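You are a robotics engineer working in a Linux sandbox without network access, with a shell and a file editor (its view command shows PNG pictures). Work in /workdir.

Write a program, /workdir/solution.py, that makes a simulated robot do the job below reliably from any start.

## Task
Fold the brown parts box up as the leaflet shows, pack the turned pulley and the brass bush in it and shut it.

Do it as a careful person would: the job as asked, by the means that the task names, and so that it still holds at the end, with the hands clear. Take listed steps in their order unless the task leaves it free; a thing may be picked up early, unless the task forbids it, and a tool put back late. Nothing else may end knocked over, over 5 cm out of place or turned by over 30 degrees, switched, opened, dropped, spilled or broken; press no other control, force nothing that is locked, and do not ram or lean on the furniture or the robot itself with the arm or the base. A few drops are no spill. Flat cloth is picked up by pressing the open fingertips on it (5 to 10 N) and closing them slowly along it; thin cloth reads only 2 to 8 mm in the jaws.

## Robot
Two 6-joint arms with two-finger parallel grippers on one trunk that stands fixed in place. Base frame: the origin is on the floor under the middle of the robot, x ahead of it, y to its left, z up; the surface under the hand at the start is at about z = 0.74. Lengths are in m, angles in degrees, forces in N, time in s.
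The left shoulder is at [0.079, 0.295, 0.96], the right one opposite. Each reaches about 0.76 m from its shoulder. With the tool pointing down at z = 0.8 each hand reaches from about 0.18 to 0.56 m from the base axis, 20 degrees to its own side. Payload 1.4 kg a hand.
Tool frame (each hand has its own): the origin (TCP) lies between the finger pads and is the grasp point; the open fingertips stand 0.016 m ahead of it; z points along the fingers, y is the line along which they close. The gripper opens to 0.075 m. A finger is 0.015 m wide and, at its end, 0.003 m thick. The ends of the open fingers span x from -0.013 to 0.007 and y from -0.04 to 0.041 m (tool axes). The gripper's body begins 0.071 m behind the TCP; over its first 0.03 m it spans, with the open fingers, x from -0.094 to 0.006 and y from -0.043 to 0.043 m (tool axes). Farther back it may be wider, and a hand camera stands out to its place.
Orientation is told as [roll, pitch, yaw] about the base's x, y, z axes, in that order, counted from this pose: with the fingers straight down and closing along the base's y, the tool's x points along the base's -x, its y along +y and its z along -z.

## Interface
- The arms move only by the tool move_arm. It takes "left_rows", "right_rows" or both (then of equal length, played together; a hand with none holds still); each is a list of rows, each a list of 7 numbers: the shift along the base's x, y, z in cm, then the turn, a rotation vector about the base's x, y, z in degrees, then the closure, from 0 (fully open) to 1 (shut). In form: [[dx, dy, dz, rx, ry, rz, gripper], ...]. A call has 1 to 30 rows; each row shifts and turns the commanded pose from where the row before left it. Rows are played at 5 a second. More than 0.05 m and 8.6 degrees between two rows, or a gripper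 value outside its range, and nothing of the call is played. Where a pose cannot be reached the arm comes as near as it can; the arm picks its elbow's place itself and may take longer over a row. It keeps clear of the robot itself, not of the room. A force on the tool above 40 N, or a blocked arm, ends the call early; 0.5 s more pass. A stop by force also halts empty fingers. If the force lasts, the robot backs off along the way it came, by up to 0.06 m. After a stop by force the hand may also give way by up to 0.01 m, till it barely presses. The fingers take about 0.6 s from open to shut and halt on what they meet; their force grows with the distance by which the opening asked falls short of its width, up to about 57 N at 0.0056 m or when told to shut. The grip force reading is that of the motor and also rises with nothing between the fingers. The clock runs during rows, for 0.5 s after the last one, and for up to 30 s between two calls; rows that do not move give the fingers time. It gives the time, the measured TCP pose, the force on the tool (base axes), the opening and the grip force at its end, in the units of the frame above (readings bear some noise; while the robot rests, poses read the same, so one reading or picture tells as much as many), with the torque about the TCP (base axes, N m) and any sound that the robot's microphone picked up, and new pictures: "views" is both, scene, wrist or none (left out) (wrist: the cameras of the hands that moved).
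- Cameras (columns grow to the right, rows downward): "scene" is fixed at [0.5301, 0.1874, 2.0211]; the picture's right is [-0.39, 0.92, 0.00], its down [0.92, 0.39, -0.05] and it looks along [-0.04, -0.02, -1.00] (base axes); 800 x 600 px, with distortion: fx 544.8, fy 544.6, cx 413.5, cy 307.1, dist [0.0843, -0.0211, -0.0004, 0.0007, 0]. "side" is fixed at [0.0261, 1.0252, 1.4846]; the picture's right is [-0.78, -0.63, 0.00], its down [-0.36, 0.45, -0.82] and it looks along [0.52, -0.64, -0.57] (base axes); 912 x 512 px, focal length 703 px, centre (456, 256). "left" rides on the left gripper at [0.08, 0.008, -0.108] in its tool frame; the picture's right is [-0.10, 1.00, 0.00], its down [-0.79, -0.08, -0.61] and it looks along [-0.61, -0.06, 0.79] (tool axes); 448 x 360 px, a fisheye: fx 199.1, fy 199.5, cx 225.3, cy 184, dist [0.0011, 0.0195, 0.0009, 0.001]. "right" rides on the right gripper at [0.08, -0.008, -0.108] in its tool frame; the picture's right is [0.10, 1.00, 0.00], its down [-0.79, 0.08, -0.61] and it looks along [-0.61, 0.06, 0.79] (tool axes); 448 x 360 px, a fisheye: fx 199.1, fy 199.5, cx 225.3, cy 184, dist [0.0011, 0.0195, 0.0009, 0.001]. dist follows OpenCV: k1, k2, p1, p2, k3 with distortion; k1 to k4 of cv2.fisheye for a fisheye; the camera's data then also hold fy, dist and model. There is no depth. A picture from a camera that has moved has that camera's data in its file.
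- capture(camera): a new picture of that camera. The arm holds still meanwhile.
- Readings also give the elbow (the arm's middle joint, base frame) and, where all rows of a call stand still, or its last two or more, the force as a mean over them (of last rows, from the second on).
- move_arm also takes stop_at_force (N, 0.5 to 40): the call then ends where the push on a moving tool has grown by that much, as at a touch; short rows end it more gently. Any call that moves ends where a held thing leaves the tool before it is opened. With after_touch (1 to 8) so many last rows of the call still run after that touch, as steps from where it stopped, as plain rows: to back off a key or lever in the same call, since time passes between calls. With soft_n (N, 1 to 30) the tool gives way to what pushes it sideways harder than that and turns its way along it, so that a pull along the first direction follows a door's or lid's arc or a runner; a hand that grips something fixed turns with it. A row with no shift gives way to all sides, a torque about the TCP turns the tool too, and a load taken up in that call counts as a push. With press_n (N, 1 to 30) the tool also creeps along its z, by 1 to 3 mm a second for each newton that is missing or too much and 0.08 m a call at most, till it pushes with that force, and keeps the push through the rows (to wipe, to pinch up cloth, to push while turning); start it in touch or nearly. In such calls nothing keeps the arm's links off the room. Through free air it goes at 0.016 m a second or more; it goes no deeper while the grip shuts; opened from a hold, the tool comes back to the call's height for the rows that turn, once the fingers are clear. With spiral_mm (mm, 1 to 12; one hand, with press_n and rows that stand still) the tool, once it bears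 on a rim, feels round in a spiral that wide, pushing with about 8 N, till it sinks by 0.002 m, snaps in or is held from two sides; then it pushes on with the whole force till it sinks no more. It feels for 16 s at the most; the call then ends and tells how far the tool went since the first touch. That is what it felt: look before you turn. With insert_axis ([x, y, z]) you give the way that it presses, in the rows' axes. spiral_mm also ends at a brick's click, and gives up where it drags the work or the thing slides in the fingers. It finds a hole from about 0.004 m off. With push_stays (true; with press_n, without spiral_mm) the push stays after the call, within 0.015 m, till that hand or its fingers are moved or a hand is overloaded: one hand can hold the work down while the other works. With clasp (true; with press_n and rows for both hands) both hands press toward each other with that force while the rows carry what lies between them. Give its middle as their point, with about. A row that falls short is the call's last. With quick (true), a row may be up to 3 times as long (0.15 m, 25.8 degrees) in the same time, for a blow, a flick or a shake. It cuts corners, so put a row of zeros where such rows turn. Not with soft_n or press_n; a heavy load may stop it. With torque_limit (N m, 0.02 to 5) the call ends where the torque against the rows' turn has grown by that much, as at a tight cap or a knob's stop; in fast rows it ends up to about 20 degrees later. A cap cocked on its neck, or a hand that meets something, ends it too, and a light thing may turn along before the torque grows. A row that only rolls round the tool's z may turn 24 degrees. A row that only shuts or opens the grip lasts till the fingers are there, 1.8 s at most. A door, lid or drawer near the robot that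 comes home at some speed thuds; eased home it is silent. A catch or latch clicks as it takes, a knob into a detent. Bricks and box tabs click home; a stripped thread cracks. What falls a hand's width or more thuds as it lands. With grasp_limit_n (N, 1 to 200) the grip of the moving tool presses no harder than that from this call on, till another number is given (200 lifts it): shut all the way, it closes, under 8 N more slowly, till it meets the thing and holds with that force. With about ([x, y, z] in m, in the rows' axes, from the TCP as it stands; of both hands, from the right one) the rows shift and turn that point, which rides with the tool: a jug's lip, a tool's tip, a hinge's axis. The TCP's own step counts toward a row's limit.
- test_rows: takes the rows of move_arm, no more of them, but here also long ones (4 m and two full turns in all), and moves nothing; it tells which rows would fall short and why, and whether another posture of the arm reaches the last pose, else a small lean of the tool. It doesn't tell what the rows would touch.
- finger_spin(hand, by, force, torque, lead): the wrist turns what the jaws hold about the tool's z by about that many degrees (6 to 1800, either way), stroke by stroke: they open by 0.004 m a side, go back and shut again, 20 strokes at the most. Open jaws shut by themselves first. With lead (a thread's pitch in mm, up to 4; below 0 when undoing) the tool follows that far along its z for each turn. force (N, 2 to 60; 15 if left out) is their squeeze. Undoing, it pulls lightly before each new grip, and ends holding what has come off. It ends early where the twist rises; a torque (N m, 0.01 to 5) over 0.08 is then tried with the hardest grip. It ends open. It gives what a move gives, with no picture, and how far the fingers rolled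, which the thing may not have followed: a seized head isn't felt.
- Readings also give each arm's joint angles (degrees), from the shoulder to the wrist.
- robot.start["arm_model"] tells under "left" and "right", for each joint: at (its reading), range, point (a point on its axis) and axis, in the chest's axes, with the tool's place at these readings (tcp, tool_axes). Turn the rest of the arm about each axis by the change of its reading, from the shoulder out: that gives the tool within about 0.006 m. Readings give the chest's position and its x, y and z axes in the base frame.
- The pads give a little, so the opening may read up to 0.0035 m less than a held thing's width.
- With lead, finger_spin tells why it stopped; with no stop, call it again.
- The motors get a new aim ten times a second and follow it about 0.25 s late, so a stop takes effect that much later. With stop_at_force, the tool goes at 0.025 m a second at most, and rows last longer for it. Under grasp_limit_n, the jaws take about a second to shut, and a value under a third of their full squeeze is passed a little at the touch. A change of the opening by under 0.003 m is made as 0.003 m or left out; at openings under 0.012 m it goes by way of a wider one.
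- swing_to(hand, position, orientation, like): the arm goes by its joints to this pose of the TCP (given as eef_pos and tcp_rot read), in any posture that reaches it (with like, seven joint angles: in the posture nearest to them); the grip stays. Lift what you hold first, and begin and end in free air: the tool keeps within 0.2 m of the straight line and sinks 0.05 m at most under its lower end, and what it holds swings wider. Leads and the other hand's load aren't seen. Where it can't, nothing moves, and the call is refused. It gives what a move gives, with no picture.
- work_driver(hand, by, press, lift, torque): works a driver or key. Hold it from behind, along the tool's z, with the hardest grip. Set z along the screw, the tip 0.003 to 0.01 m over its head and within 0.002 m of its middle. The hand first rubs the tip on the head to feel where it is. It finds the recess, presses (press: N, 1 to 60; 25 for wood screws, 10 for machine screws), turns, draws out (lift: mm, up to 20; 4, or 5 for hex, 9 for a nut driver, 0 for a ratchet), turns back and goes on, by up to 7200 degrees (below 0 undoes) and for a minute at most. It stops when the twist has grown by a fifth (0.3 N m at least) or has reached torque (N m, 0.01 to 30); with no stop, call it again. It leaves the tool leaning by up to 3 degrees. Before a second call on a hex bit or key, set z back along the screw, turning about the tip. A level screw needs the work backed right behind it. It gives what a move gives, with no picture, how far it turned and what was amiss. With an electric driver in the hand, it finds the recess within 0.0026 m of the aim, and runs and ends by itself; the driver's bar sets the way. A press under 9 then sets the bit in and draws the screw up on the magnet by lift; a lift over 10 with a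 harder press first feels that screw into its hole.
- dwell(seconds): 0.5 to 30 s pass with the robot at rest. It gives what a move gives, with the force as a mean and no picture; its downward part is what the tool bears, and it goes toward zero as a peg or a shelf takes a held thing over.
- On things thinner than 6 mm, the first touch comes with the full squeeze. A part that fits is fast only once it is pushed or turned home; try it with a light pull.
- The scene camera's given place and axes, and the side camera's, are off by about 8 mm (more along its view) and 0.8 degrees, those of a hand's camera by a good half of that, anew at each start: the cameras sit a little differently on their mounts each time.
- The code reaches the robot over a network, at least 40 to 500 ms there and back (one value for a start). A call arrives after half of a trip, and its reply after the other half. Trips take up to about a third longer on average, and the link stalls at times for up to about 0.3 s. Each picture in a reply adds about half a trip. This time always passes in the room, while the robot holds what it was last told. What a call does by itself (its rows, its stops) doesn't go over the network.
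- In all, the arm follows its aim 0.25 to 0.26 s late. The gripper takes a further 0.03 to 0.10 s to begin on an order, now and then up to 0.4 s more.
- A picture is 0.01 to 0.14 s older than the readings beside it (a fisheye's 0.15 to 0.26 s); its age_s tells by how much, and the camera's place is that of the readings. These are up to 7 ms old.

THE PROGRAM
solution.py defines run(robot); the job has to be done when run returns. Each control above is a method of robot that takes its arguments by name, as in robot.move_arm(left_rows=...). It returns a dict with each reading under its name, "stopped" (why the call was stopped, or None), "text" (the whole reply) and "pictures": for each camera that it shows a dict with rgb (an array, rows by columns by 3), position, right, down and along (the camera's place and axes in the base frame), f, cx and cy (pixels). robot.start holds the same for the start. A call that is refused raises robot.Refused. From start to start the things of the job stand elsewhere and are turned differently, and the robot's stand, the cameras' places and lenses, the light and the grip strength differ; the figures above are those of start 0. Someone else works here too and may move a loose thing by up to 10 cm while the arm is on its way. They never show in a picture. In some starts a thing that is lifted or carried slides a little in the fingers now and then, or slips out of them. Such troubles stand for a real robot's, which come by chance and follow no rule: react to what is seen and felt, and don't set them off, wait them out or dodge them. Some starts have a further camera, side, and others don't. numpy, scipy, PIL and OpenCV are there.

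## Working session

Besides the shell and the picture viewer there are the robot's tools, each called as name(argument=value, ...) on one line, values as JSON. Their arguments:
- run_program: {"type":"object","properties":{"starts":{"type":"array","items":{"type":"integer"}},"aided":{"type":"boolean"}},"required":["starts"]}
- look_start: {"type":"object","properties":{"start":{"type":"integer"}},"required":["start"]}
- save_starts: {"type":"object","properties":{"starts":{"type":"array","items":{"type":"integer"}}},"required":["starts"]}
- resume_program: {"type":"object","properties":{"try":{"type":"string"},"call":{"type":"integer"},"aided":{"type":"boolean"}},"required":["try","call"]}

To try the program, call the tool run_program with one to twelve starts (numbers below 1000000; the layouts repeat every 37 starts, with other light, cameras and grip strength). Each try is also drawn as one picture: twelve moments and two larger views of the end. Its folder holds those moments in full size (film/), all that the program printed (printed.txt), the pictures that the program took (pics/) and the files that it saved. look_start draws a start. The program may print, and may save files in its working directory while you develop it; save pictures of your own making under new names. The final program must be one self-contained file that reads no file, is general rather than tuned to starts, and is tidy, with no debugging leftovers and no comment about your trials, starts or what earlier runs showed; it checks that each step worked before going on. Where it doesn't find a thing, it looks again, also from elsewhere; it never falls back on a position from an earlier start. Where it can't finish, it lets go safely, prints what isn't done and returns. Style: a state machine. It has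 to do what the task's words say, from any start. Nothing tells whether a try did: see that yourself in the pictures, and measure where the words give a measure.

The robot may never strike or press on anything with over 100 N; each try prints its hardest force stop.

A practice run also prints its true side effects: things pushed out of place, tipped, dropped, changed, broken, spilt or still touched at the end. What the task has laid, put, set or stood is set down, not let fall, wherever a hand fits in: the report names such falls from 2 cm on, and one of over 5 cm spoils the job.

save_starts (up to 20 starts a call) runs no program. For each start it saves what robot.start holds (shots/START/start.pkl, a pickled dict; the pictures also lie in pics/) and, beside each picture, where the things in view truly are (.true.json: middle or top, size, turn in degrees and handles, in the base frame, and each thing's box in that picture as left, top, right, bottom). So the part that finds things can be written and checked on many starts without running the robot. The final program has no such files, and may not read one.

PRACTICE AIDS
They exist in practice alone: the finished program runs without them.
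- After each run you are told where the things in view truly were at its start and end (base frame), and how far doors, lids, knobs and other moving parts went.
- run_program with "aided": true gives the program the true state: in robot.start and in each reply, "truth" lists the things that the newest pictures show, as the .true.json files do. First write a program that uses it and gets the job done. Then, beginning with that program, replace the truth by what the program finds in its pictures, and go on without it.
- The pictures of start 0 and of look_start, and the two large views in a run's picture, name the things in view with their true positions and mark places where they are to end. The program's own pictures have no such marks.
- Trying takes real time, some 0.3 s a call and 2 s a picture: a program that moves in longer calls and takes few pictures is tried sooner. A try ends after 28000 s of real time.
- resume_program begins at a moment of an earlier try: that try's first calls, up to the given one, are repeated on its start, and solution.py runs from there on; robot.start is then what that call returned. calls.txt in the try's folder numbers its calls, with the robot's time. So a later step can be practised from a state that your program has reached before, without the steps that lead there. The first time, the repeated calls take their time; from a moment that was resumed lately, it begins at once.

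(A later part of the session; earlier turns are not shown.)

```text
truly, at the end (base frame, m): brown parts box middle [0.367, -0.055, 0.741], turned 1.0 degrees; brown parts box inside top [0.367, -0.053, 0.743], turned 1.0 degrees; brass bush middle [0.391, -0.052, 0.752], turned -74.0 degrees; brown parts box left front ear middle [0.306, -0.114, 0.771], turned to 89.6 degrees (shut 90.0, open 0.0); brown parts box wall top middle [0.368, -0.113, 0.8], turned to 81.1 degrees (shut 90.0, open 0.0); brown parts box front wall middle [0.368, -0.117, 0.771], turned to 89.6 degrees (shut 90.0, open 0.0); brown parts box inner wall middle [0.368, -0.109, 0.772], turned to 98.1 degrees (shut 90.0, open 0.0); brown parts box lid flap middle [0.368, -0.105, 0.776], turned to 87.9 degrees (shut 90.0, open 0.0); brown parts box left side middle [0.275, -0.056, 0.771], turned to 89.8 degrees (shut 90.0, open 0.0); brown parts box left lid wing middle [0.281, -0.052, 0.779], turned to 91.5 degrees (shut 90.0, open 0.0); brown parts box right front ear middle [0.43, -0.112, 0.771], turned to 89.6 degrees (shut 90.0, open 0.0); brown parts box left back ear middle [0.304, 0.003, 0.771], turned to 89.5 degrees (shut 90.0, open 0.0); brown parts box back wall middle [0.366, 0.008, 0.771], turned to 87.8 degrees (shut 90.0, open 0.0); brown parts box lid middle [0.367, -0.048, 0.8], turned to 91.8 degrees (shut 90.0, open 0.0); brown parts box right back ear middle [0.428, 0.005, 0.771], turned to 89.5 degrees (shut 90.0, open 0.0); brown parts box right lid wing middle [0.454, -0.049, 0.779], turned to 91.2 degrees (shut 90.0, open 0.0)
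truly, parts that move: brown parts box right front ear turns from 90 (shut) to 0 (open) degrees: -0 at the start, -34.2 to 140.2 on the way, 89.6 at the end; brown parts box right side turns from 90 (shut) to 0 (open) degrees: -0 at the start, -0 to 148.5 on the way, 89.5 at the end; brown parts box front wall turns from 90 (shut) to 0 (open) degrees: -0 at the start, -0.1 to 90.5 on the way, 89.6 at the end; brown parts box wall top turns from 90 (shut) to 0 (open) degrees: -0 at the start, -0 to 97.5 on the way, 81.1 at the end; brown parts box inner wall turns from 90 (shut) to 0 (open) degrees: -0 at the start, -0 to 107.9 on the way, 98.1 at the end; brown parts box right back ear turns from 90 (shut) to 0 (open) degrees: 0 at the start, -34.2 to 146.9 on the way, 89.5 at the end; brown parts box back wall turns from 90 (shut) to 0 (open) degrees: -0 at the start, -1.1 to 90.4 on the way, 87.8 at the end; brown parts box left front ear turns from 90 (shut) to 0 (open) degrees: -0 at the start, -29.3 to 139.6 on the way, 89.6 at the end
The box is folded, packed and shut.

start 3982: the program ran to its end; ended at 1381 s after 592 calls; force stops 0; side effects: none; picture: runs/138_start3982/film.png
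truly, at the start (base frame, m): brown parts box middle [0.489, 0.135, 0.741], turned -160.0 degrees; turned pulley middle [0.27, -0.162, 0.748], turned 169.0 degrees; brown parts box inside top [0.49, 0.134, 0.743], turned -160.0 degrees; brass bush middle [0.368, -0.254, 0.749], turned -71.0 degrees; brown parts box right front ear middle [0.346, 0.177, 0.741], turned to -0.0 degrees (shut 90.0, open 0.0); brown parts box right side middle [0.376, 0.094, 0.741], turned to -0.0 degrees (shut 90.0, open 0.0); brown parts box right back ear middle [0.406, 0.012, 0.741], turned to 0.0 degrees (shut 90.0, open 0.0); brown parts box front wall middle [0.458, 0.221, 0.741], turned to -0.0 degrees (shut 90.0, open 0.0); brown parts box wall top middle [0.447, 0.251, 0.741], turned to -0.0 degrees (shut 90.0, open 0.0); brown parts box inner wall middle [0.436, 0.281, 0.741], turned to -0.0 degrees (shut 90.0, open 0.0); brown parts box back wall middle [0.52, 0.05, 0.741], turned to -0.0 degrees (shut 90.0, open 0.0); brown parts box right lid wing middle [0.449, -0.07, 0.741], turned to 0.0 degrees (shut 90.0, open 0.0); brown parts box lid middle [0.549, -0.031, 0.741], turned to -0.0 degrees (shut 90.0, open 0.0); brown parts box left front ear middle [0.573, 0.259, 0.741], turned to -0.0 degrees (shut 90.0, open 0.0); brown parts box left side middle [0.603, 0.176, 0.741], turned to -0.0 degrees (shut 90.0, open 0.0); brown parts box left back ear middle [0.632, 0.094, 0.741], turned to 0.0 degrees (shut 90.0, open 0.0)
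truly, at the end (base frame, m): brown parts box middle [0.368, -0.05, 0.741], turned 0.0 degrees; turned pulley middle [0.329, -0.049, 0.751], turned 108.0 degrees; brown parts box inside top [0.368, -0.049, 0.743], turned 0.0 degrees; brass bush middle [0.393, -0.048, 0.752], turned -78.0 degrees; brown parts box left front ear middle [0.306, -0.109, 0.77], turned to 89.6 degrees (shut 90.0, open 0.0); brown parts box wall top middle [0.368, -0.109, 0.8], turned to 81.1 degrees (shut 90.0, open 0.0); brown parts box front wall middle [0.368, -0.112, 0.771], turned to 89.6 degrees (shut 90.0, open 0.0); brown parts box inner wall middle [0.368, -0.105, 0.772], turned to 98.1 degrees (shut 90.0, open 0.0); brown parts box lid flap middle [0.368, -0.101, 0.775], turned to 87.8 degrees (shut 90.0, open 0.0); brown parts box right front ear middle [0.431, -0.109, 0.771], turned to 89.6 degrees (shut 90.0, open 0.0); brown parts box left side middle [0.277, -0.051, 0.771], turned to 90.1 degrees (shut 90.0, open 0.0); brown parts box left lid wing middle [0.282, -0.047, 0.779], turned to 92.1 degrees (shut 90.0, open 0.0); brown parts box left back ear middle [0.306, 0.008, 0.77], turned to 89.5 degrees (shut 90.0, open 0.0); brown parts box lid middle [0.368, -0.043, 0.8], turned to 92.0 degrees (shut 90.0, open 0.0); brown parts box back wall middle [0.368, 0.012, 0.771], turned to 87.8 degrees (shut 90.0, open 0.0); brown parts box right back ear middle [0.43, 0.008, 0.771], turned to 89.5 degrees (shut 90.0, open 0.0)
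truly, parts that move: brown parts box right front ear turns from 90 (shut) to 0 (open) degrees: -0 at the start, -27.9 to 139.9 on the way, 89.6 at the end; brown parts box right side turns from 90 (shut) to 0 (open) degrees: -0 at the start, -0 to 146.9 on the way, 89.5 at the end; brown parts box right back ear turns from 90 (shut) to 0 (open) degrees: 0 at the start, -27.9 to 148.4 on the way, 89.5 at the end; brown parts box front wall turns from 90 (shut) to 0 (open) degrees: -0 at the start, -0.1 to 90.5 on the way, 89.6 at the end; brown parts box wall top turns from 90 (shut) to 0 (open) degrees: -0 at the start, -0 to 97.4 on the way, 81.1 at the end; brown parts box inner wall turns from 90 (shut) to 0 (open) degrees: -0 at the start, -0 to 110.4 on the way, 98.1 at the end; brown parts box back wall turns from 90 (shut) to 0 (open) degrees: -0 at the start, -1.1 to 90.4 on the way, 87.8 at the end; brown parts box right lid wing turns from 90 (shut) to 0 (open) degrees: 0 at the start, -0.1 to 157.2 on the way, 91.8 at the end
The box is folded, packed and shut.

start 3988: the program ran to its end; ended at 1418 s after 640 calls; force stops 0; side effects: none; picture: runs/138_start3988/film.png
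truly, at the start (base frame, m): brown parts box middle [0.38, -0.04, 0.741], turned -109.0 degrees; turned pulley middle [0.439, -0.313, 0.748], turned -30.0 degrees; brown parts box inside top [0.381, -0.04, 0.743], turned -109.0 degrees; brass bush middle [0.318, -0.257, 0.749], turned 129.0 degrees; leaflet middle [0.524, 0.401, 0.873], turned -104.0 degrees; brown parts box right back ear middle [0.423, -0.182, 0.741], turned to 0.0 degrees (shut 90.0, open 0.0); brown parts box right side middle [0.34, -0.154, 0.741], turned to -0.0 degrees (shut 90.0, open 0.0); brown parts box left front ear middle [0.337, 0.103, 0.741], turned to -0.0 degrees (shut 90.0, open 0.0); brown parts box right front ear middle [0.257, -0.124, 0.741], turned to -0.0 degrees (shut 90.0, open 0.0); brown parts box right lid wing middle [0.513, -0.201, 0.741], turned to 0.0 degrees (shut 90.0, open 0.0); brown parts box left side middle [0.42, 0.074, 0.741], turned to -0.0 degrees (shut 90.0, open 0.0); brown parts box back wall middle [0.466, -0.07, 0.741], turned to -0.0 degrees (shut 90.0, open 0.0); brown parts box lid middle [0.546, -0.098, 0.741], turned to -0.0 degrees (shut 90.0, open 0.0); brown parts box front wall middle [0.294, -0.01, 0.741], turned to -0.0 degrees (shut 90.0, open 0.0); brown parts box inner wall middle [0.234, 0.012, 0.741], turned to -0.0 degrees (shut 90.0, open 0.0); brown parts box wall top middle [0.264, 0.001, 0.741], turned to -0.0 degrees (shut 90.0, open 0.0)
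truly, at the end (base frame, m): brown parts box middle [0.341, -0.177, 0.741], turned 9.0 degrees; turned pulley middle [0.304, -0.176, 0.751], turned -18.0 degrees; brown parts box inside top [0.341, -0.175, 0.743], turned 9.0 degrees; brass bush middle [0.368, -0.165, 0.752], turned 105.0 degrees; leaflet middle [0.524, 0.401, 0.873], turned -104.0 degrees; brown parts box left front ear middle [0.289, -0.244, 0.77], turned to 89.6 degrees (shut 90.0, open 0.0); brown parts box wall top middle [0.35, -0.234, 0.8], turned to 80.9 degrees (shut 90.0, open 0.0); brown parts box front wall middle [0.351, -0.238, 0.771], turned to 89.6 degrees (shut 90.0, open 0.0); brown parts box left side middle [0.251, -0.191, 0.771], turned to 90.1 degrees (shut 90.0, open 0.0); brown parts box left lid wing middle [0.255, -0.186, 0.779], turned to 91.9 degrees (shut 90.0, open 0.0); brown parts box inner wall middle [0.35, -0.231, 0.772], turned to 98.3 degrees (shut 90.0, open 0.0); brown parts box lid flap middle [0.349, -0.226, 0.776], turned to 88.3 degrees (shut 90.0, open 0.0); brown parts box lid middle [0.34, -0.17, 0.8], turned to 91.5 degrees (shut 90.0, open 0.0); brown parts box right front ear middle [0.412, -0.225, 0.771], turned to 89.6 degrees (shut 90.0, open 0.0); brown parts box left back ear middle [0.271, -0.128, 0.77], turned to 89.5 degrees (shut 90.0, open 0.0); brown parts box back wall middle [0.332, -0.115, 0.771], turned to 87.8 degrees (shut 90.0, open 0.0)
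truly, parts that move: brown parts box right back ear turns from 90 (shut) to 0 (open) degrees: 0 at the start, -32.3 to 147.8 on the way, 89.5 at the end; brown parts box right side turns from 90 (shut) to 0 (open) degrees: -0 at the start, -0 to 148 on the way, 89.9 at the end; brown parts box left front ear turns from 90 (shut) to 0 (open) degrees: -0 at the start, -28 to 139.5 on the way, 89.6 at the end; brown parts box right front ear turns from 90 (shut) to 0 (open) degrees: -0 at the start, -32.4 to 139.3 on the way, 89.6 at the end; brown parts box right lid wing turns from 90 (shut) to 0 (open) degrees: 0 at the start, -0.1 to 158.3 on the way, 92.7 at the end; brown parts box left side turns from 90 (shut) to 0 (open) degrees: -0 at the start, -0 to 147.1 on the way, 90.1 at the end; brown parts box back wall turns from 90 (shut) to 0 (open) degrees: -0 at the start, -1.4 to 90.4 on the way, 87.8 at the end; brown parts box lid turns from 90 (shut) to 0 (open) degrees: -0 at the start, -0.3 to 91.5 on the way, 91.5 at the end
back_wall: the left arm fell short
The box is folded, packed and shut.

start 3991: the program ran to its end; ended at 1514 s after 669 calls; force stops 0; side effects: none; picture: runs/138_start3991/film.png
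truly, at the start (base frame, m): brown parts box middle [0.348, 0.081, 0.741], turned -154.0 degrees; turned pulley middle [0.266, -0.115, 0.748], turned 175.0 degrees; brown parts box inside top [0.349, 0.079, 0.743], turned -154.0 degrees; brass bush middle [0.244, -0.22, 0.749], turned -104.0 degrees; brown parts box right lid wing middle [0.33, -0.127, 0.741], turned to 0.0 degrees (shut 90.0, open 0.0); brown parts box front wall middle [0.308, 0.162, 0.741], turned to -0.0 degrees (shut 90.0, open 0.0); brown parts box wall top middle [0.293, 0.191, 0.741], turned to -0.0 degrees (shut 90.0, open 0.0); brown parts box left front ear middle [0.417, 0.213, 0.741], turned to -0.0 degrees (shut 90.0, open 0.0); brown parts box right back ear middle [0.279, -0.051, 0.741], turned to 0.0 degrees (shut 90.0, open 0.0); brown parts box inner wall middle [0.279, 0.22, 0.741], turned to -0.0 degrees (shut 90.0, open 0.0); brown parts box left side middle [0.456, 0.134, 0.741], turned to -0.0 degrees (shut 90.0, open 0.0); brown parts box lid middle [0.426, -0.077, 0.741], turned to -0.0 degrees (shut 90.0, open 0.0); brown parts box back wall middle [0.388, 0.0, 0.741], turned to -0.0 degrees (shut 90.0, open 0.0); brown parts box lid flap middle [0.462, -0.15, 0.741], turned to -0.0 degrees (shut 90.0, open 0.0); brown parts box right side middle [0.24, 0.028, 0.741], turned to -0.0 degrees (shut 90.0, open 0.0); brown parts box right front ear middle [0.201, 0.106, 0.741], turned to -0.0 degrees (shut 90.0, open 0.0)
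truly, at the end (base frame, m): brown parts box middle [0.356, -0.06, 0.741], turned 0.0 degrees; turned pulley middle [0.316, -0.057, 0.751], turned 82.0 degrees; brown parts box inside top [0.356, -0.059, 0.743], turned 0.0 degrees; brass bush middle [0.384, -0.059, 0.752], turned -178.0 degrees; brown parts box left front ear middle [0.294, -0.119, 0.771], turned to 89.6 degrees (shut 90.0, open 0.0); brown parts box wall top middle [0.356, -0.119, 0.8], turned to 80.8 degrees (shut 90.0, open 0.0); brown parts box front wall middle [0.356, -0.122, 0.771], turned to 89.6 degrees (shut 90.0, open 0.0); brown parts box inner wall middle [0.356, -0.115, 0.772], turned to 98.4 degrees (shut 90.0, open 0.0); brown parts box lid flap middle [0.356, -0.111, 0.775], turned to 87.8 degrees (shut 90.0, open 0.0); leaflet middle [0.582, 0.415, 0.873], turned -91.0 degrees; brown parts box left side middle [0.265, -0.06, 0.771], turned to 89.7 degrees (shut 90.0, open 0.0); brown parts box left lid wing middle [0.27, -0.056, 0.779], turned to 91.9 degrees (shut 90.0, open 0.0); brown parts box left back ear middle [0.294, -0.002, 0.771], turned to 89.5 degrees (shut 90.0, open 0.0); brown parts box back wall middle [0.356, 0.002, 0.771], turned to 87.8 degrees (shut 90.0, open 0.0); brown parts box lid middle [0.356, -0.053, 0.8], turned to 92.0 degrees (shut 90.0, open 0.0); brown parts box right side middle [0.448, -0.061, 0.771], turned to 89.9 degrees (shut 90.0, open 0.0)
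truly, parts that move: brown parts box right lid wing turns from 90 (shut) to 0 (open) degrees: 0 at the start, -0.2 to 155.7 on the way, 91.2 at the end; brown parts box front wall turns from 90 (shut) to 0 (open) degrees: -0 at the start, -0.1 to 91.1 on the way, 89.6 at the end; brown parts box wall top turns from 90 (shut) to 0 (open) degrees: -0 at the start, -0 to 97.6 on the way, 80.8 at the end; brown parts box left front ear turns from 90 (shut) to 0 (open) degrees: -0 at the start, -29.6 to 139.6 on the way, 89.6 at the end; brown parts box right back ear turns from 90 (shut) to 0 (open) degrees: 0 at the start, -30.2 to 148.2 on the way, 89.5 at the end; brown parts box inner wall turns from 90 (shut) to 0 (open) degrees: -0 at the start, -0 to 109.9 on the way, 98.4 at the end; brown parts box left side turns from 90 (shut) to 0 (open) degrees: -0 at the start, -0 to 147.4 on the way, 89.7 at the end; brown parts box lid turns from 90 (shut) to 0 (open) degrees: -0 at the start, -0.1 to 92 on the way, 92 at the end
ears: the left hand cannot turn the left back ear
ears: the left hand cannot turn the left back ear
The box is folded, packed and shut.

start 3992: the program ran to its end; ended at 1665 s after 733 calls; force stops 0; side effects: none; picture: runs/138_start3992/film.png
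truly, at the start (base frame, m): brown parts box middle [0.395, 0.28, 0.741], turned -104.0 degrees; turned pulley middle [0.448, -0.018, 0.748], turned 142.0 degrees; brown parts box inside top [0.396, 0.279, 0.743], turned -104.0 degrees; brass bush middle [0.287, 0.01, 0.749], turned -122.0 degrees; brown parts box front wall middle [0.307, 0.302, 0.741], turned to -0.0 degrees (shut 90.0, open 0.0); brown parts box wall top middle [0.275, 0.31, 0.741], turned to -0.0 degrees (shut 90.0, open 0.0); brown parts box right front ear middle [0.281, 0.184, 0.741], turned to -0.0 degrees (shut 90.0, open 0.0); brown parts box inner wall middle [0.244, 0.317, 0.741], turned to -0.0 degrees (shut 90.0, open 0.0); brown parts box right side middle [0.366, 0.163, 0.741], turned to -0.0 degrees (shut 90.0, open 0.0); brown parts box left front ear middle [0.339, 0.418, 0.741], turned to -0.0 degrees (shut 90.0, open 0.0); brown parts box back wall middle [0.483, 0.258, 0.741], turned to -0.0 degrees (shut 90.0, open 0.0); brown parts box right back ear middle [0.451, 0.142, 0.741], turned to 0.0 degrees (shut 90.0, open 0.0); brown parts box left side middle [0.424, 0.397, 0.741], turned to -0.0 degrees (shut 90.0, open 0.0); brown parts box left back ear middle [0.509, 0.375, 0.741], turned to 0.0 degrees (shut 90.0, open 0.0); brown parts box lid middle [0.566, 0.237, 0.741], turned to -0.0 degrees (shut 90.0, open 0.0); brown parts box right lid wing middle [0.542, 0.132, 0.741], turned to 0.0 degrees (shut 90.0, open 0.0)
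truly, at the end (base frame, m): brown parts box middle [0.357, -0.057, 0.741], turned 0.0 degrees; turned pulley middle [0.319, -0.055, 0.751], turned 106.0 degrees; brown parts box inside top [0.357, -0.055, 0.743], turned 0.0 degrees; brass bush middle [0.386, -0.053, 0.752], turned -172.0 degrees; brown parts box left front ear middle [0.296, -0.115, 0.771], turned to 89.6 degrees (shut 90.0, open 0.0); brown parts box wall top middle [0.358, -0.115, 0.8], turned to 80.7 degrees (shut 90.0, open 0.0); brown parts box front wall middle [0.358, -0.118, 0.771], turned to 89.6 degrees (shut 90.0, open 0.0); brown parts box inner wall middle [0.358, -0.111, 0.772], turned to 98.5 degrees (shut 90.0, open 0.0); brown parts box lid flap middle [0.358, -0.107, 0.776], turned to 87.9 degrees (shut 90.0, open 0.0); brown parts box left side middle [0.266, -0.057, 0.771], turned to 89.9 degrees (shut 90.0, open 0.0); brown parts box left lid wing middle [0.271, -0.053, 0.779], turned to 92.9 degrees (shut 90.0, open 0.0); brown parts box right front ear middle [0.42, -0.114, 0.771], turned to 89.6 degrees (shut 90.0, open 0.0); brown parts box left back ear middle [0.295, 0.001, 0.771], turned to 89.5 degrees (shut 90.0, open 0.0); brown parts box back wall middle [0.357, 0.006, 0.771], turned to 87.8 degrees (shut 90.0, open 0.0); brown parts box lid middle [0.357, -0.049, 0.8], turned to 91.9 degrees (shut 90.0, open 0.0); brown parts box right back ear middle [0.419, 0.002, 0.771], turned to 89.5 degrees (shut 90.0, open 0.0)
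truly, parts that move: brown parts box front wall turns from 90 (shut) to 0 (open) degrees: -0 at the start, -0 to 90.5 on the way, 89.6 at the end; brown parts box wall top turns from 90 (shut) to 0 (open) degrees: -0 at the start, -0 to 97.3 on the way, 80.7 at the end; brown parts box right front ear turns from 90 (shut) to 0 (open) degrees: -0 at the start, -29.9 to 140.1 on the way, 89.6 at the end; brown parts box inner wall turns from 90 (shut) to 0 (open) degrees: -0 at the start, -0 to 111.4 on the way, 98.5 at the end; brown parts box right side turns from 90 (shut) to 0 (open) degrees: -0 at the start, -0 to 147.5 on the way, 89.3 at the end; brown parts box left front ear turns from 90 (shut) to 0 (open) degrees: -0 at the start, -32.6 to 140.4 on the way, 89.6 at the end; brown parts box back wall turns from 90 (shut) to 0 (open) degrees: -0 at the start, -1.3 to 90.4 on the way, 87.8 at the end; brown parts box right back ear turns from 90 (shut) to 0 (open) degrees: 0 at the start, -29.9 to 147.4 on the way, 89.5 at the end
roll: the tabs have not clicked home
pack: the part slipped out of the fingers
The box is folded, packed and shut.

start 3964: the program ran to its end; ended at 1371 s after 615 calls; force stops 0; side effects: none; picture: runs/138_start3964/film.png
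truly, at the start (base frame, m): brown parts box middle [0.424, 0.133, 0.741], turned -138.0 degrees; turned pulley middle [0.353, -0.094, 0.748], turned -40.0 degrees; brown parts box inside top [0.425, 0.132, 0.743], turned -138.0 degrees; brass bush middle [0.315, -0.29, 0.749], turned -77.0 degrees; brown parts box right back ear middle [0.392, -0.012, 0.741], turned to 0.0 degrees (shut 90.0, open 0.0); brown parts box right lid wing middle [0.463, -0.072, 0.741], turned to 0.0 degrees (shut 90.0, open 0.0); brown parts box right side middle [0.334, 0.053, 0.741], turned to -0.0 degrees (shut 90.0, open 0.0); leaflet middle [0.626, 0.489, 0.873], turned -104.0 degrees; brown parts box left front ear middle [0.455, 0.279, 0.741], turned to -0.0 degrees (shut 90.0, open 0.0); brown parts box inner wall middle [0.321, 0.249, 0.741], turned to -0.0 degrees (shut 90.0, open 0.0); brown parts box wall top middle [0.342, 0.225, 0.741], turned to -0.0 degrees (shut 90.0, open 0.0); brown parts box right front ear middle [0.276, 0.118, 0.741], turned to -0.0 degrees (shut 90.0, open 0.0); brown parts box back wall middle [0.484, 0.066, 0.741], turned to -0.0 degrees (shut 90.0, open 0.0); brown parts box lid middle [0.541, 0.002, 0.741], turned to -0.0 degrees (shut 90.0, open 0.0); brown parts box front wall middle [0.363, 0.201, 0.741], turned to -0.0 degrees (shut 90.0, open 0.0); brown parts box lid flap middle [0.595, -0.058, 0.741], turned to -0.0 degrees (shut 90.0, open 0.0)
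truly, at the end (base frame, m): brown parts box middle [0.349, -0.072, 0.741], turned 9.0 degrees; turned pulley middle [0.309, -0.079, 0.751], turned -67.0 degrees; brown parts box inside top [0.348, -0.07, 0.743], turned 9.0 degrees; brass bush middle [0.373, -0.066, 0.752], turned -69.0 degrees; brown parts box left front ear middle [0.296, -0.139, 0.77], turned to 89.6 degrees (shut 90.0, open 0.0); brown parts box wall top middle [0.357, -0.13, 0.8], turned to 80.9 degrees (shut 90.0, open 0.0); brown parts box front wall middle [0.358, -0.133, 0.771], turned to 89.6 degrees (shut 90.0, open 0.0); brown parts box inner wall middle [0.357, -0.126, 0.772], turned to 98.3 degrees (shut 90.0, open 0.0); brown parts box lid flap middle [0.356, -0.121, 0.777], turned to 88.4 degrees (shut 90.0, open 0.0); brown parts box left side middle [0.258, -0.085, 0.771], turned to 90.0 degrees (shut 90.0, open 0.0); brown parts box left lid wing middle [0.262, -0.081, 0.779], turned to 91.5 degrees (shut 90.0, open 0.0); brown parts box lid middle [0.347, -0.065, 0.8], turned to 91.4 degrees (shut 90.0, open 0.0); brown parts box right front ear middle [0.419, -0.12, 0.771], turned to 89.6 degrees (shut 90.0, open 0.0); brown parts box back wall middle [0.339, -0.01, 0.771], turned to 87.8 degrees (shut 90.0, open 0.0); brown parts box left back ear middle [0.278, -0.023, 0.77], turned to 89.5 degrees (shut 90.0, open 0.0); brown parts box right back ear middle [0.401, -0.005, 0.771], turned to 89.5 degrees (shut 90.0, open 0.0)
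truly, parts that move: brown parts box right back ear turns from 90 (shut) to 0 (open) degrees: 0 at the start, -35.2 to 147.8 on the way, 89.5 at the end; brown parts box right lid wing turns from 90 (shut) to 0 (open) degrees: 0 at the start, -0.7 to 154.8 on the way, 90.7 at the end; brown parts box right side turns from 90 (shut) to 0 (open) degrees: -0 at the start, -0 to 148.8 on the way, 90 at the end; brown parts box left front ear turns from 90 (shut) to 0 (open) degrees: -0 at the start, -28 to 140 on the way, 89.6 at the end; brown parts box inner wall turns from 90 (shut) to 0 (open) degrees: -0 at the start, -0 to 109.9 on the way, 98.3 at the end; brown parts box wall top turns from 90 (shut) to 0 (open) degrees: -0 at the start, -0 to 97.5 on the way, 80.9 at the end; brown parts box right front ear turns from 90 (shut) to 0 (open) degrees: -0 at the start, -35.2 to 139.6 on the way, 89.6 at the end; brown parts box back wall turns from 90 (shut) to 0 (open) degrees: -0 at the start, -1.3 to 90.4 on the way, 87.8 at the end
The box is folded, packed and shut.

start 3974: the program ran to its end; ended at 1375 s after 643 calls; force stops 0; side effects: none; picture: runs/138_start3974/film.png
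truly, at the start (base frame, m): brown parts box middle [0.368, 0.219, 0.741], turned -152.0 degrees; turned pulley middle [0.362, -0.155, 0.748], turned 141.0 degrees; brown parts box inside top [0.369, 0.217, 0.743], turned -152.0 degrees; brass bush middle [0.475, -0.172, 0.749], turned -18.0 degrees; brown parts box right side middle [0.261, 0.163, 0.741], turned to -0.0 degrees (shut 90.0, open 0.0); brown parts box right back ear middle [0.302, 0.085, 0.741], turned to 0.0 degrees (shut 90.0, open 0.0); brown parts box right front ear middle [0.221, 0.24, 0.741], turned to -0.0 degrees (shut 90.0, open 0.0); brown parts box back wall middle [0.41, 0.138, 0.741], turned to -0.0 degrees (shut 90.0, open 0.0); brown parts box front wall middle [0.326, 0.299, 0.741], turned to -0.0 degrees (shut 90.0, open 0.0); brown parts box wall top middle [0.311, 0.328, 0.741], turned to -0.0 degrees (shut 90.0, open 0.0); brown parts box right lid wing middle [0.356, 0.01, 0.741], turned to 0.0 degrees (shut 90.0, open 0.0); brown parts box inner wall middle [0.296, 0.356, 0.741], turned to -0.0 degrees (shut 90.0, open 0.0); brown parts box lid middle [0.45, 0.062, 0.741], turned to -0.0 degrees (shut 90.0, open 0.0); brown parts box left side middle [0.475, 0.275, 0.741], turned to -0.0 degrees (shut 90.0, open 0.0); brown parts box left back ear middle [0.516, 0.197, 0.741], turned to 0.0 degrees (shut 90.0, open 0.0); brown parts box left front ear middle [0.434, 0.352, 0.741], turned to -0.0 degrees (shut 90.0, open 0.0)
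truly, at the end (base frame, m): brown parts box middle [0.359, -0.07, 0.741], turned 0.0 degrees; turned pulley middle [0.322, -0.069, 0.751], turned 115.0 degrees; brown parts box inside top [0.359, -0.069, 0.743], turned 0.0 degrees; brown parts box left front ear middle [0.297, -0.128, 0.771], turned to 89.6 degrees (shut 90.0, open 0.0); brown parts box wall top middle [0.359, -0.129, 0.8], turned to 80.9 degrees (shut 90.0, open 0.0); brown parts box front wall middle [0.359, -0.132, 0.771], turned to 89.6 degrees (shut 90.0, open 0.0); brown parts box inner wall middle [0.359, -0.125, 0.772], turned to 98.3 degrees (shut 90.0, open 0.0); brown parts box lid flap middle [0.359, -0.12, 0.776], turned to 88.2 degrees (shut 90.0, open 0.0); brown parts box left side middle [0.268, -0.07, 0.771], turned to 89.8 degrees (shut 90.0, open 0.0); brown parts box left lid wing middle [0.273, -0.066, 0.779], turned to 92.2 degrees (shut 90.0, open 0.0); brown parts box right front ear middle [0.421, -0.129, 0.77], turned to 89.6 degrees (shut 90.0, open 0.0); brown parts box lid middle [0.359, -0.063, 0.8], turned to 91.6 degrees (shut 90.0, open 0.0); brown parts box left back ear middle [0.298, -0.011, 0.771], turned to 89.5 degrees (shut 90.0, open 0.0); brown parts box back wall middle [0.36, -0.008, 0.771], turned to 87.8 degrees (shut 90.0, open 0.0); brown parts box right back ear middle [0.422, -0.012, 0.77], turned to 89.5 degrees (shut 90.0, open 0.0); brown parts box right lid wing middle [0.446, -0.067, 0.779], turned to 91.7 degrees (shut 90.0, open 0.0)
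truly, parts that move: brown parts box right side turns from 90 (shut) to 0 (open) degrees: -0 at the start, -0 to 147.9 on the way, 90.3 at the end; brown parts box right back ear turns from 90 (shut) to 0 (open) degrees: 0 at the start, -31.8 to 147.5 on the way, 89.5 at the end; brown parts box right front ear turns from 90 (shut) to 0 (open) degrees: -0 at the start, -31.8 to 139.6 on the way, 89.6 at the end; brown parts box back wall turns from 90 (shut) to 0 (open) degrees: -0 at the start, -1 to 90.4 on the way, 87.8 at the end; brown parts box front wall turns from 90 (shut) to 0 (open) degrees: -0 at the start, -0.1 to 90.5 on the way, 89.6 at the end; brown parts box wall top turns from 90 (shut) to 0 (open) degrees: -0 at the start, -0 to 97.4 on the way, 80.9 at the end; brown parts box right lid wing turns from 90 (shut) to 0 (open) degrees: 0 at the start, -0.4 to 156.4 on the way, 91.7 at the end; brown parts box inner wall turns from 90 (shut) to 0 (open) degrees: -0 at the start, -0 to 109.8 on the way, 98.3 at the end
clear: the part slipped out of the fingers
The box is folded, packed and shut.

start 3993: the program ran to its end; ended at 1593 s after 700 calls; force stops 0; side effects: none; picture: runs/138_start3993/film.png
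truly, at the start (base frame, m): brown parts box middle [0.468, 0.214, 0.741], turned 114.0 degrees; turned pulley middle [0.583, -0.033, 0.748], turned -139.0 degrees; brown parts box inside top [0.467, 0.213, 0.743], turned 114.0 degrees; brass bush middle [0.368, -0.065, 0.749], turned -128.0 degrees; brown parts box right back ear middle [0.339, 0.287, 0.741], turned to 0.0 degrees (shut 90.0, open 0.0); brown parts box right lid wing middle [0.261, 0.238, 0.741], turned to 0.0 degrees (shut 90.0, open 0.0); brown parts box right side middle [0.418, 0.324, 0.741], turned to -0.0 degrees (shut 90.0, open 0.0); brown parts box back wall middle [0.386, 0.176, 0.741], turned to -0.0 degrees (shut 90.0, open 0.0); brown parts box lid middle [0.308, 0.141, 0.741], turned to -0.0 degrees (shut 90.0, open 0.0); brown parts box right front ear middle [0.498, 0.36, 0.741], turned to -0.0 degrees (shut 90.0, open 0.0); brown parts box lid flap middle [0.234, 0.108, 0.741], turned to -0.0 degrees (shut 90.0, open 0.0); brown parts box front wall middle [0.551, 0.252, 0.741], turned to -0.0 degrees (shut 90.0, open 0.0); brown parts box left back ear middle [0.438, 0.068, 0.741], turned to 0.0 degrees (shut 90.0, open 0.0); brown parts box left lid wing middle [0.35, 0.042, 0.741], turned to 0.0 degrees (shut 90.0, open 0.0); brown parts box wall top middle [0.58, 0.265, 0.741], turned to -0.0 degrees (shut 90.0, open 0.0); brown parts box left side middle [0.518, 0.104, 0.741], turned to -0.0 degrees (shut 90.0, open 0.0)
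truly, at the end (base frame, m): brown parts box middle [0.342, -0.044, 0.741], turned 0.0 degrees; turned pulley middle [0.308, -0.042, 0.751], turned -165.0 degrees; brown parts box inside top [0.342, -0.042, 0.743], turned 0.0 degrees; brass bush middle [0.368, -0.043, 0.752], turned -165.0 degrees; brown parts box left front ear middle [0.28, -0.102, 0.771], turned to 89.6 degrees (shut 90.0, open 0.0); brown parts box wall top middle [0.342, -0.102, 0.8], turned to 86.4 degrees (shut 90.0, open 0.0); brown parts box front wall middle [0.342, -0.105, 0.771], turned to 89.5 degrees (shut 90.0, open 0.0); brown parts box inner wall middle [0.342, -0.098, 0.771], turned to 92.9 degrees (shut 90.0, open 0.0); brown parts box lid flap middle [0.342, -0.094, 0.775], turned to 87.7 degrees (shut 90.0, open 0.0); brown parts box left back ear middle [0.281, 0.015, 0.771], turned to 89.5 degrees (shut 90.0, open 0.0); brown parts box back wall middle [0.343, 0.019, 0.771], turned to 87.8 degrees (shut 90.0, open 0.0); brown parts box right front ear middle [0.404, -0.103, 0.771], turned to 89.6 degrees (shut 90.0, open 0.0); brown parts box left side middle [0.251, -0.043, 0.771], turned to 89.6 degrees (shut 90.0, open 0.0); brown parts box left lid wing middle [0.256, -0.039, 0.779], turned to 92.4 degrees (shut 90.0, open 0.0); brown parts box right back ear middle [0.405, 0.014, 0.771], turned to 89.5 degrees (shut 90.0, open 0.0); brown parts box lid middle [0.342, -0.036, 0.8], turned to 92.0 degrees (shut 90.0, open 0.0)
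truly, parts that move: brown parts box right back ear turns from 90 (shut) to 0 (open) degrees: 0 at the start, -29.9 to 148.2 on the way, 89.5 at the end; brown parts box right lid wing turns from 90 (shut) to 0 (open) degrees: 0 at the start, -0.5 to 157.5 on the way, 92.4 at the end; brown parts box right side turns from 90 (shut) to 0 (open) degrees: -0 at the start, -0 to 147.5 on the way, 89.8 at the end; brown parts box back wall turns from 90 (shut) to 0 (open) degrees: -0 at the start, -2.3 to 90.4 on the way, 87.8 at the end; brown parts box lid turns from 90 (shut) to 0 (open) degrees: -0 at the start, -0.7 to 92 on the way, 92 at the end; brown parts box right front ear turns from 90 (shut) to 0 (open) degrees: -0 at the start, -30 to 139.2 on the way, 89.6 at the end; brown parts box lid flap turns from 90 (shut) to 0 (open) degrees: -0 at the start, -20.2 to 105.4 on the way, 87.7 at the end; brown parts box front wall turns from 90 (shut) to 0 (open) degrees: -0 at the start, -0.5 to 90.5 on the way, 89.5 at the end
The box is folded, packed and shut.

start 3973: the program ran to its end; ended at 1405 s after 608 calls; force stops 0; side effects: none; picture: runs/138_start3973/film.png
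truly, at the start (base frame, m): brown parts box middle [0.275, 0.247, 0.741], turned -31.0 degrees; turned pulley middle [0.331, -0.037, 0.748], turned -54.0 degrees; brown parts box inside top [0.276, 0.248, 0.743], turned -31.0 degrees; brass bush middle [0.403, 0.058, 0.749], turned -99.0 degrees; brown parts box back wall middle [0.321, 0.325, 0.741], turned to -0.0 degrees (shut 90.0, open 0.0); brown parts box left side middle [0.171, 0.308, 0.741], turned to -0.0 degrees (shut 90.0, open 0.0); brown parts box left back ear middle [0.216, 0.384, 0.741], turned to 0.0 degrees (shut 90.0, open 0.0); brown parts box front wall middle [0.229, 0.169, 0.741], turned to -0.0 degrees (shut 90.0, open 0.0); brown parts box lid middle [0.365, 0.399, 0.741], turned to -0.0 degrees (shut 90.0, open 0.0); brown parts box right side middle [0.379, 0.185, 0.741], turned to -0.0 degrees (shut 90.0, open 0.0); brown parts box left front ear middle [0.127, 0.233, 0.741], turned to -0.0 degrees (shut 90.0, open 0.0); brown parts box right back ear middle [0.424, 0.261, 0.741], turned to 0.0 degrees (shut 90.0, open 0.0); brown parts box wall top middle [0.213, 0.141, 0.741], turned to -0.0 degrees (shut 90.0, open 0.0); brown parts box left lid wing middle [0.274, 0.456, 0.741], turned to 0.0 degrees (shut 90.0, open 0.0); brown parts box right front ear middle [0.334, 0.11, 0.741], turned to -0.0 degrees (shut 90.0, open 0.0); brown parts box inner wall middle [0.196, 0.113, 0.741], turned to -0.0 degrees (shut 90.0, open 0.0)
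truly, at the end (base frame, m): brown parts box middle [0.364, -0.06, 0.741], turned -1.0 degrees; brass bush middle [0.393, -0.058, 0.752], turned 136.0 degrees; brown parts box left front ear middle [0.301, -0.118, 0.771], turned to 89.6 degrees (shut 90.0, open 0.0); brown parts box wall top middle [0.364, -0.119, 0.8], turned to 81.2 degrees (shut 90.0, open 0.0); brown parts box front wall middle [0.364, -0.122, 0.771], turned to 89.6 degrees (shut 90.0, open 0.0); brown parts box inner wall middle [0.364, -0.115, 0.772], turned to 98.0 degrees (shut 90.0, open 0.0); brown parts box lid flap middle [0.364, -0.11, 0.776], turned to 88.1 degrees (shut 90.0, open 0.0); brown parts box right front ear middle [0.426, -0.119, 0.771], turned to 89.6 degrees (shut 90.0, open 0.0); brown parts box left side middle [0.273, -0.059, 0.771], turned to 89.9 degrees (shut 90.0, open 0.0); brown parts box left lid wing middle [0.278, -0.055, 0.779], turned to 92.0 degrees (shut 90.0, open 0.0); brown parts box left back ear middle [0.303, -0.001, 0.771], turned to 89.5 degrees (shut 90.0, open 0.0); brown parts box lid middle [0.364, -0.053, 0.8], turned to 91.7 degrees (shut 90.0, open 0.0); brown parts box back wall middle [0.365, 0.003, 0.771], turned to 87.8 degrees (shut 90.0, open 0.0); brown parts box right back ear middle [0.427, -0.002, 0.771], turned to 89.5 degrees (shut 90.0, open 0.0); brown parts box right lid wing middle [0.45, -0.057, 0.779], turned to 92.5 degrees (shut 90.0, open 0.0); brown parts box right side middle [0.456, -0.061, 0.771], turned to 89.6 degrees (shut 90.0, open 0.0)
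truly, parts that move: brown parts box back wall turns from 90 (shut) to 0 (open) degrees: -0 at the start, -1.3 to 90.4 on the way, 87.8 at the end; brown parts box left side turns from 90 (shut) to 0 (open) degrees: -0 at the start, -0 to 146.8 on the way, 89.9 at the end; brown parts box left back ear turns from 90 (shut) to 0 (open) degrees: 0 at the start, -27.9 to 148.3 on the way, 89.5 at the end; brown parts box front wall turns from 90 (shut) to 0 (open) degrees: -0 at the start, -0.1 to 90.5 on the way, 89.6 at the end; brown parts box lid turns from 90 (shut) to 0 (open) degrees: -0 at the start, -0.1 to 91.7 on the way, 91.7 at the end; brown parts box right side turns from 90 (shut) to 0 (open) degrees: -0 at the start, -0 to 147.3 on the way, 89.6 at the end; brown parts box left front ear turns from 90 (shut) to 0 (open) degrees: -0 at the start, -27.9 to 139.2 on the way, 89.6 at the end; brown parts box right back ear turns from 90 (shut) to 0 (open) degrees: 0 at the start, -29.2 to 148.5 on the way, 89.5 at the end
The box is folded, packed and shut.

start 3965: the program ran to its end; ended at 1263 s after 579 calls; force stops 0; side effects: none; picture: runs/138_start3965/film.png
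truly, at the start (base frame, m): brown parts box middle [0.427, 0.02, 0.741], turned -116.0 degrees; turned pulley middle [0.374, -0.161, 0.748], turned -159.0 degrees; brown parts box inside top [0.428, 0.019, 0.743], turned -116.0 degrees; brass bush middle [0.284, -0.16, 0.749], turned -81.0 degrees; brown parts box right side middle [0.374, -0.088, 0.741], turned to -0.0 degrees (shut 90.0, open 0.0); brown parts box right back ear middle [0.452, -0.127, 0.741], turned to 0.0 degrees (shut 90.0, open 0.0); brown parts box right front ear middle [0.295, -0.049, 0.741], turned to -0.0 degrees (shut 90.0, open 0.0); brown parts box right lid wing middle [0.54, -0.155, 0.741], turned to 0.0 degrees (shut 90.0, open 0.0); brown parts box back wall middle [0.508, -0.02, 0.741], turned to -0.0 degrees (shut 90.0, open 0.0); brown parts box left front ear middle [0.401, 0.167, 0.741], turned to -0.0 degrees (shut 90.0, open 0.0); brown parts box front wall middle [0.345, 0.06, 0.741], turned to -0.0 degrees (shut 90.0, open 0.0); brown parts box wall top middle [0.316, 0.074, 0.741], turned to -0.0 degrees (shut 90.0, open 0.0); brown parts box lid middle [0.585, -0.057, 0.741], turned to -0.0 degrees (shut 90.0, open 0.0); brown parts box inner wall middle [0.287, 0.089, 0.741], turned to -0.0 degrees (shut 90.0, open 0.0); leaflet middle [0.688, 0.483, 0.873], turned -93.0 degrees; brown parts box left side middle [0.48, 0.129, 0.741], turned to -0.0 degrees (shut 90.0, open 0.0)
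truly, at the end (base frame, m): brown parts box middle [0.366, -0.062, 0.741], turned -1.0 degrees; turned pulley middle [0.324, -0.063, 0.751], turned 127.0 degrees; brown parts box inside top [0.366, -0.061, 0.743], turned -1.0 degrees; brass bush middle [0.389, -0.06, 0.752], turned -138.0 degrees; brown parts box left front ear middle [0.303, -0.12, 0.77], turned to 89.6 degrees (shut 90.0, open 0.0); brown parts box wall top middle [0.365, -0.121, 0.8], turned to 81.1 degrees (shut 90.0, open 0.0); brown parts box front wall middle [0.365, -0.124, 0.771], turned to 89.6 degrees (shut 90.0, open 0.0); brown parts box inner wall middle [0.365, -0.117, 0.772], turned to 98.1 degrees (shut 90.0, open 0.0); brown parts box lid flap middle [0.365, -0.113, 0.775], turned to 87.7 degrees (shut 90.0, open 0.0); brown parts box right front ear middle [0.427, -0.122, 0.771], turned to 89.6 degrees (shut 90.0, open 0.0); brown parts box left side middle [0.274, -0.061, 0.771], turned to 90.1 degrees (shut 90.0, open 0.0); brown parts box left lid wing middle [0.279, -0.057, 0.779], turned to 91.8 degrees (shut 90.0, open 0.0); brown parts box lid middle [0.366, -0.055, 0.8], turned to 92.1 degrees (shut 90.0, open 0.0); brown parts box left back ear middle [0.305, -0.003, 0.77], turned to 89.5 degrees (shut 90.0, open 0.0); brown parts box back wall middle [0.367, 0.0, 0.771], turned to 87.8 degrees (shut 90.0, open 0.0); brown parts box right back ear middle [0.429, -0.005, 0.771], turned to 89.5 degrees (shut 90.0, open 0.0)
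truly, parts that move: brown parts box right side turns from 90 (shut) to 0 (open) degrees: -0 at the start, -0 to 146.8 on the way, 89.3 at the end; brown parts box right back ear turns from 90 (shut) to 0 (open) degrees: 0 at the start, -27.9 to 147.8 on the way, 89.5 at the end; brown parts box right front ear turns from 90 (shut) to 0 (open) degrees: -0 at the start, -27.9 to 139.9 on the way, 89.6 at the end; brown parts box right lid wing turns from 90 (shut) to 0 (open) degrees: 0 at the start, 0 to 157.2 on the way, 91.6 at the end; brown parts box back wall turns from 90 (shut) to 0 (open) degrees: -0 at the start, -1 to 90.4 on the way, 87.8 at the end; brown parts box left front ear turns from 90 (shut) to 0 (open) degrees: -0 at the start, -27.9 to 139.7 on the way, 89.6 at the end; brown parts box front wall turns from 90 (shut) to 0 (open) degrees: -0 at the start, -0.4 to 90.9 on the way, 89.6 at the end; brown parts box wall top turns from 90 (shut) to 0 (open) degrees: -0 at the start, -0 to 97.5 on the way, 81.1 at the end
The box is folded, packed and shut.
```

```bash
cd /workdir; w/sm 12 2>&1 | cut -c1-260; echo; for f in runs/138_start*/out.txt; do awk '/===== back_wall/{f=1} /===== pack/{f=0} f' $f | grep "locate.*| T" | sed 's/.*err \[[^]]*\]//' | tr '\n' ';' | sed 's/  */ /g'; echo; done | cut -c1-330; grep -h "go r \[10.0 -58.0 35.0\]" runs/138_start*/out.txt | grep "op 4[34]" | cut -c13-90 | head -30
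```

```text
138_start3959 last check_lid push 2 carry 5 seat 1 FAIL 2 588 1327.2 real 1231 s cpu 91 s
138_start3961 last check_lid push 4 carry 5 seat 1 FAIL 0 604 1361.9 real 1251 s cpu 96 s
138_start3964 last check_lid push 3 carry 6 seat 1 FAIL 6 615 1370.8 real 1281 s cpu 95 s
138_start3965 last check_lid push 2 carry 4 seat 1 FAIL 0 579 1263.1 real 1174 s cpu 88 s
138_start3970 last check_lid push 3 carry 4 seat 1 FAIL 1 585 1380.8 real 1237 s cpu 91 s
138_start3973 last check_lid push 4 carry 6 seat 1 FAIL 0 608 1404.7 real 1325 s cpu 94 s
138_start3974 last check_lid push 3 carry 8 seat 1 FAIL 0 643 1374.6 real 1319 s cpu 97 s
    56 clear STOPPED stopped in row 6 (right hand): the held thing left the tool 
    56 clear SETBACK the part slipped out of the fingers @ clear:1953 put_aside:1837 set_down:1823 move:919 play:895 >p[525.0 -267.0 8.0] b[469.0 -226.0 9.0]
138_start3982 last check_lid push 3 carry 4 seat 1 FAIL 3 592 1380.7 real 1267 s cpu 93 s
138_start3988 last check_lid push 1 carry 9 seat 1 FAIL 3 640 1417.7 real 1262 s cpu 98 s
    383 back_wall TEXT left hand out of reach, approached as far as the arm can: row 5 (row 5: the arm would meet the robot's body; short by 0.004 m and 0.0 degrees) 
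    384 back_wall SETBACK the left arm fell short @ back_wall:2098 go:1469 move:919 play:901 >[360.0 -90.0 9.0] rs90 lfe90 rfe90 fw90 wt80 iw100
138_start3991 last check_lid push 4 carry 8 seat 1 FAIL 2 669 1514.0 real 1342 s cpu 100 s
    294 ears SETBACK the left hand cannot turn the left back ear @ ears:1979 turn_ear:1689 >[367.0 -21.0 -89.8]
    309 ears SETBACK the left hand cannot turn the left back ear @ ears:1979 turn_ear:1689 >bw-0
138_start3992 last check_lid push 2 carry 4 seat 7 FAIL 0 733 1665.0 real 1606 s cpu 95 s
    417 roll SETBACK the tabs have not clicked home @ roll:2043 >lfe90 rfe90 fw90 wt76 iw103
    641 pack STOPPED stopped in row 1 (right hand): the held thing left the tool 
    645 pack STOPPED stopped in row 5 (right hand): the held thing left the tool 
    645 pack SETBACK the part slipped out of the fingers @ pack:2205 set_down:1823 move:919 play:895 >fl58 p[317.0 -53.0 11.0] b[331.0 -292.0 9.0]
138_start3993 last check_lid push 9 carry 9 seat 2 FAIL 2 700 1592.6 real 1401 s cpu 109 s

 | bw44 | T bw39; | fl-3 bw41 rw89 | T fl-8 bw39 rw93; | fl-9 bw42 lw53 | T fl-8 bw39 lw56; | fl-11 bw42 lw90 | T fl-11 bw39 lw93; | fl72 bw40 | T fl56 bw38;
 | bw42 | T bw42; | fl-12 bw38 rw90 | T fl-8 bw39 rw93; | fl-9 bw38 lw52 | T fl999 bw37 lw999; | fl-9 bw38 lw89 | T fl999 bw37 lw93; | fl55 bw38 | T fl58 bw39;
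 | bw41 | T bw40; | bw40 rw89 | T fl-7 bw41 rw92; | fl-11 bw41 lw52 | T fl-8 bw40 lw56; | fl-14 bw42 lw90 | T fl-11 bw40 lw93; | fl57 bw41 | T fl59 bw41;
 | bw41 | T bw40; | fl-12 bw38 rw90 | T fl-8 bw38 rw94; | fl-11 bw38 lw53 | T fl-9 bw38 lw999; | fl-12 bw38 lw90 | T fl999 bw38 lw93; | fl56 bw38 | T fl59 bw38;
 | bw42 | T bw41; | fl-3 bw38 rw89 | T fl-8 bw39 rw93; | fl-9 bw38 lw50 | T fl-8 bw37 lw999; | fl-12 bw38 lw89 | T fl999 bw36 lw93; | fl57 bw36 | T fl60 bw36;
 | bw43 | T bw42; | fl-7 bw39 rw90 | T fl-9 bw39 rw94; | fl-11 bw38 lw52 | T fl-9 bw37 lw56; | fl-12 bw38 lw86 | T fl999 bw37 lw93; | fl58 bw37 | T fl60 bw37;
 | bw41 | T bw40; | fl-13 bw39 rw90 | T fl-8 bw39 rw93; | fl-11 bw40 lw52 | T fl-8 bw38 lw56; | fl-13 bw40 lw104 | T fl-9 bw39 lw94; | fl57 bw40 | T fl59 bw40;
 | bw42 | T bw41; | fl-9 bw39 rw90 | T fl-9 bw40 rw94; | fl-11 bw42 lw52 | T fl-9 bw40 lw55; | fl-17 bw43 lw90 | T fl-11 bw41 lw94; | fl72 bw40 | T fl59 bw40;
 | | T ; | bw41 | T bw40; | fl-7 bw38 rw90 | T fl-9 bw39 rw94; | fl-13 bw41 lw52 | T fl-9 bw39 lw56; | fl-16 bw42 lw89 | T fl-11 bw40 lw93; | fl94 bw42 | T fl56 bw42;
 | bw42 | T bw42; | fl-10 bw41 rw90 | T fl-8 bw41 rw93; | fl-12 bw42 lw51 | T fl-8 bw40 lw56; | fl-15 bw42 lw91 | T fl-11 bw41 lw94; | fl101 bw39 | T fl59 bw40;
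 | bw41 | T bw40; | fl-16 bw41 rw82 | T fl-8 bw41 rw85; | fl-12 bw42 lw53 | T fl-8 bw40 lw999; | fl-14 bw42 lw104 | T fl-11 bw40 lw94; | fl72 bw41 | T fl58 bw41;
 | bw42 | T bw42; | fl-16 bw38 rw89 | T fl-9 bw39 rw94; | fl-11 bw39 lw52 | T fl-9 bw39 lw999; | fl-3 bw39 lw104 | T bw38 lw94; | fl59 bw38 | T fl60 bw38;
 go r [10.0 -58.0 35.0] miss [0.6 -1.3 1.0] op 44.1 /0 F [-0.6 0.0 1.0]
 go r [10.0 -58.0 35.0] miss [2.7 -0.6 -0.6] op 43.5 /0 F [0.3 -0.1 0.2]
 go r [10.0 -58.0 35.0] miss [-0.4 -2.3 -0.3] op 43.5 /0 F [0.6 0.6 1.1]
 go r [10.0 -58.0 35.0] miss [-1.1 -1.3 -1.0] op 43.7 /0 F [-0.5 -0.7 0.6]
 go r [10.0 -58.0 35.0] miss [1.4 -0.7 0.1] op 43.9 /0 F [0.4 1.6 0.8]
 go r [10.0 -58.0 35.0] miss [1.7 0.1 -1.1] op 43.6 /0 F [-1.2 -0.3 0.5]
 go r [10.0 -58.0 35.0] miss [0.8 0.3 2.4] op 43.7 /0 F [-0.6 0.7 1.4]
 go r [10.0 -58.0 35.0] miss [2.0 -0.6 0.9] op 43.7 /0 F [-1.4 -0.4 0.6]
 go r [10.0 -58.0 35.0] miss [0.4 -0.1 1.0] op 43.8 /0 F [0.3 -0.1 -0.2]
 go r [10.0 -58.0 35.0] miss [2.8 0.3 0.2] op 43.8 /0 F [-1.3 -0.3 0.1]
 go r [10.0 -58.0 35.0] miss [0.4 0.5 1.2] op 43.5 /0 F [-0.2 0.4 0.6]
 go r [10.0 -58.0 35.0] miss [0.2 0.3 1.0] op 43.7 /0 F [-0.9 -1.1 -0.4]
 go r [10.0 -58.0 35.0] miss [1.4 -0.2 1.2] op 43.7 /0 F [1.4 -0.2 1.6]
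 go r [10.0 -58.0 35.0] miss [4.8 0.7 0.7] op 43.7 /0 F [-1.3 -0.5 -0.7]
 go r [10.0 -58.0 35.0] miss [-0.7 -1.8 0.9] op 43.7 /0 F [0.0 -0.2 0.5]
 go r [10.0 -58.0 35.0] miss [0.6 0.8 -0.3] op 43.5 /0 F [-0.5 -0.8 -0.2]
 go r [10.0 -58.0 35.0] miss [-1.0 -1.0 -0.5] op 43.7 /0 F [0.3 0.1 0.9]
 go r [10.0 -58.0 35.0] miss [-1.2 2.3 0.2] op 44.0 /0 F [-0.1 -0.3 0.4]
 go r [10.0 -58.0 35.0] miss [3.4 0.5 -0.5] op 43.7 /0 F [-1.1 -0.2 0.3]
 go r [10.0 -58.0 35.0] miss [-0.3 0.4 -0.0] op 43.7 /0 F [-0.3 0.6 -0.2]
 go r [10.0 -58.0 35.0] miss [-0.9 -1.1 0.4] op 43.7 /0 F [-1.5 -1.2 0.3]
 go r [10.0 -58.0 35.0] miss [-0.1 -0.5 -0.6] op 43.5 /0 F [-0.3 0.2 1.2]
 go r [10.0 -58.0 35.0] miss [2.1 -0.6 -0.9] op 43.7 /0 F [-1.5 -0.6 0.6]
 go r [10.0 -58.0 35.0] miss [-0.1 -1.1 -0.5] op 44.5 /0 F [0.8 -0.6 1.8]
 go r [10.0 -58.0 35.0] miss [1.9 0.0 -1.3] op 43.5 /0 F [-0.6 -1.0 0.2]
```

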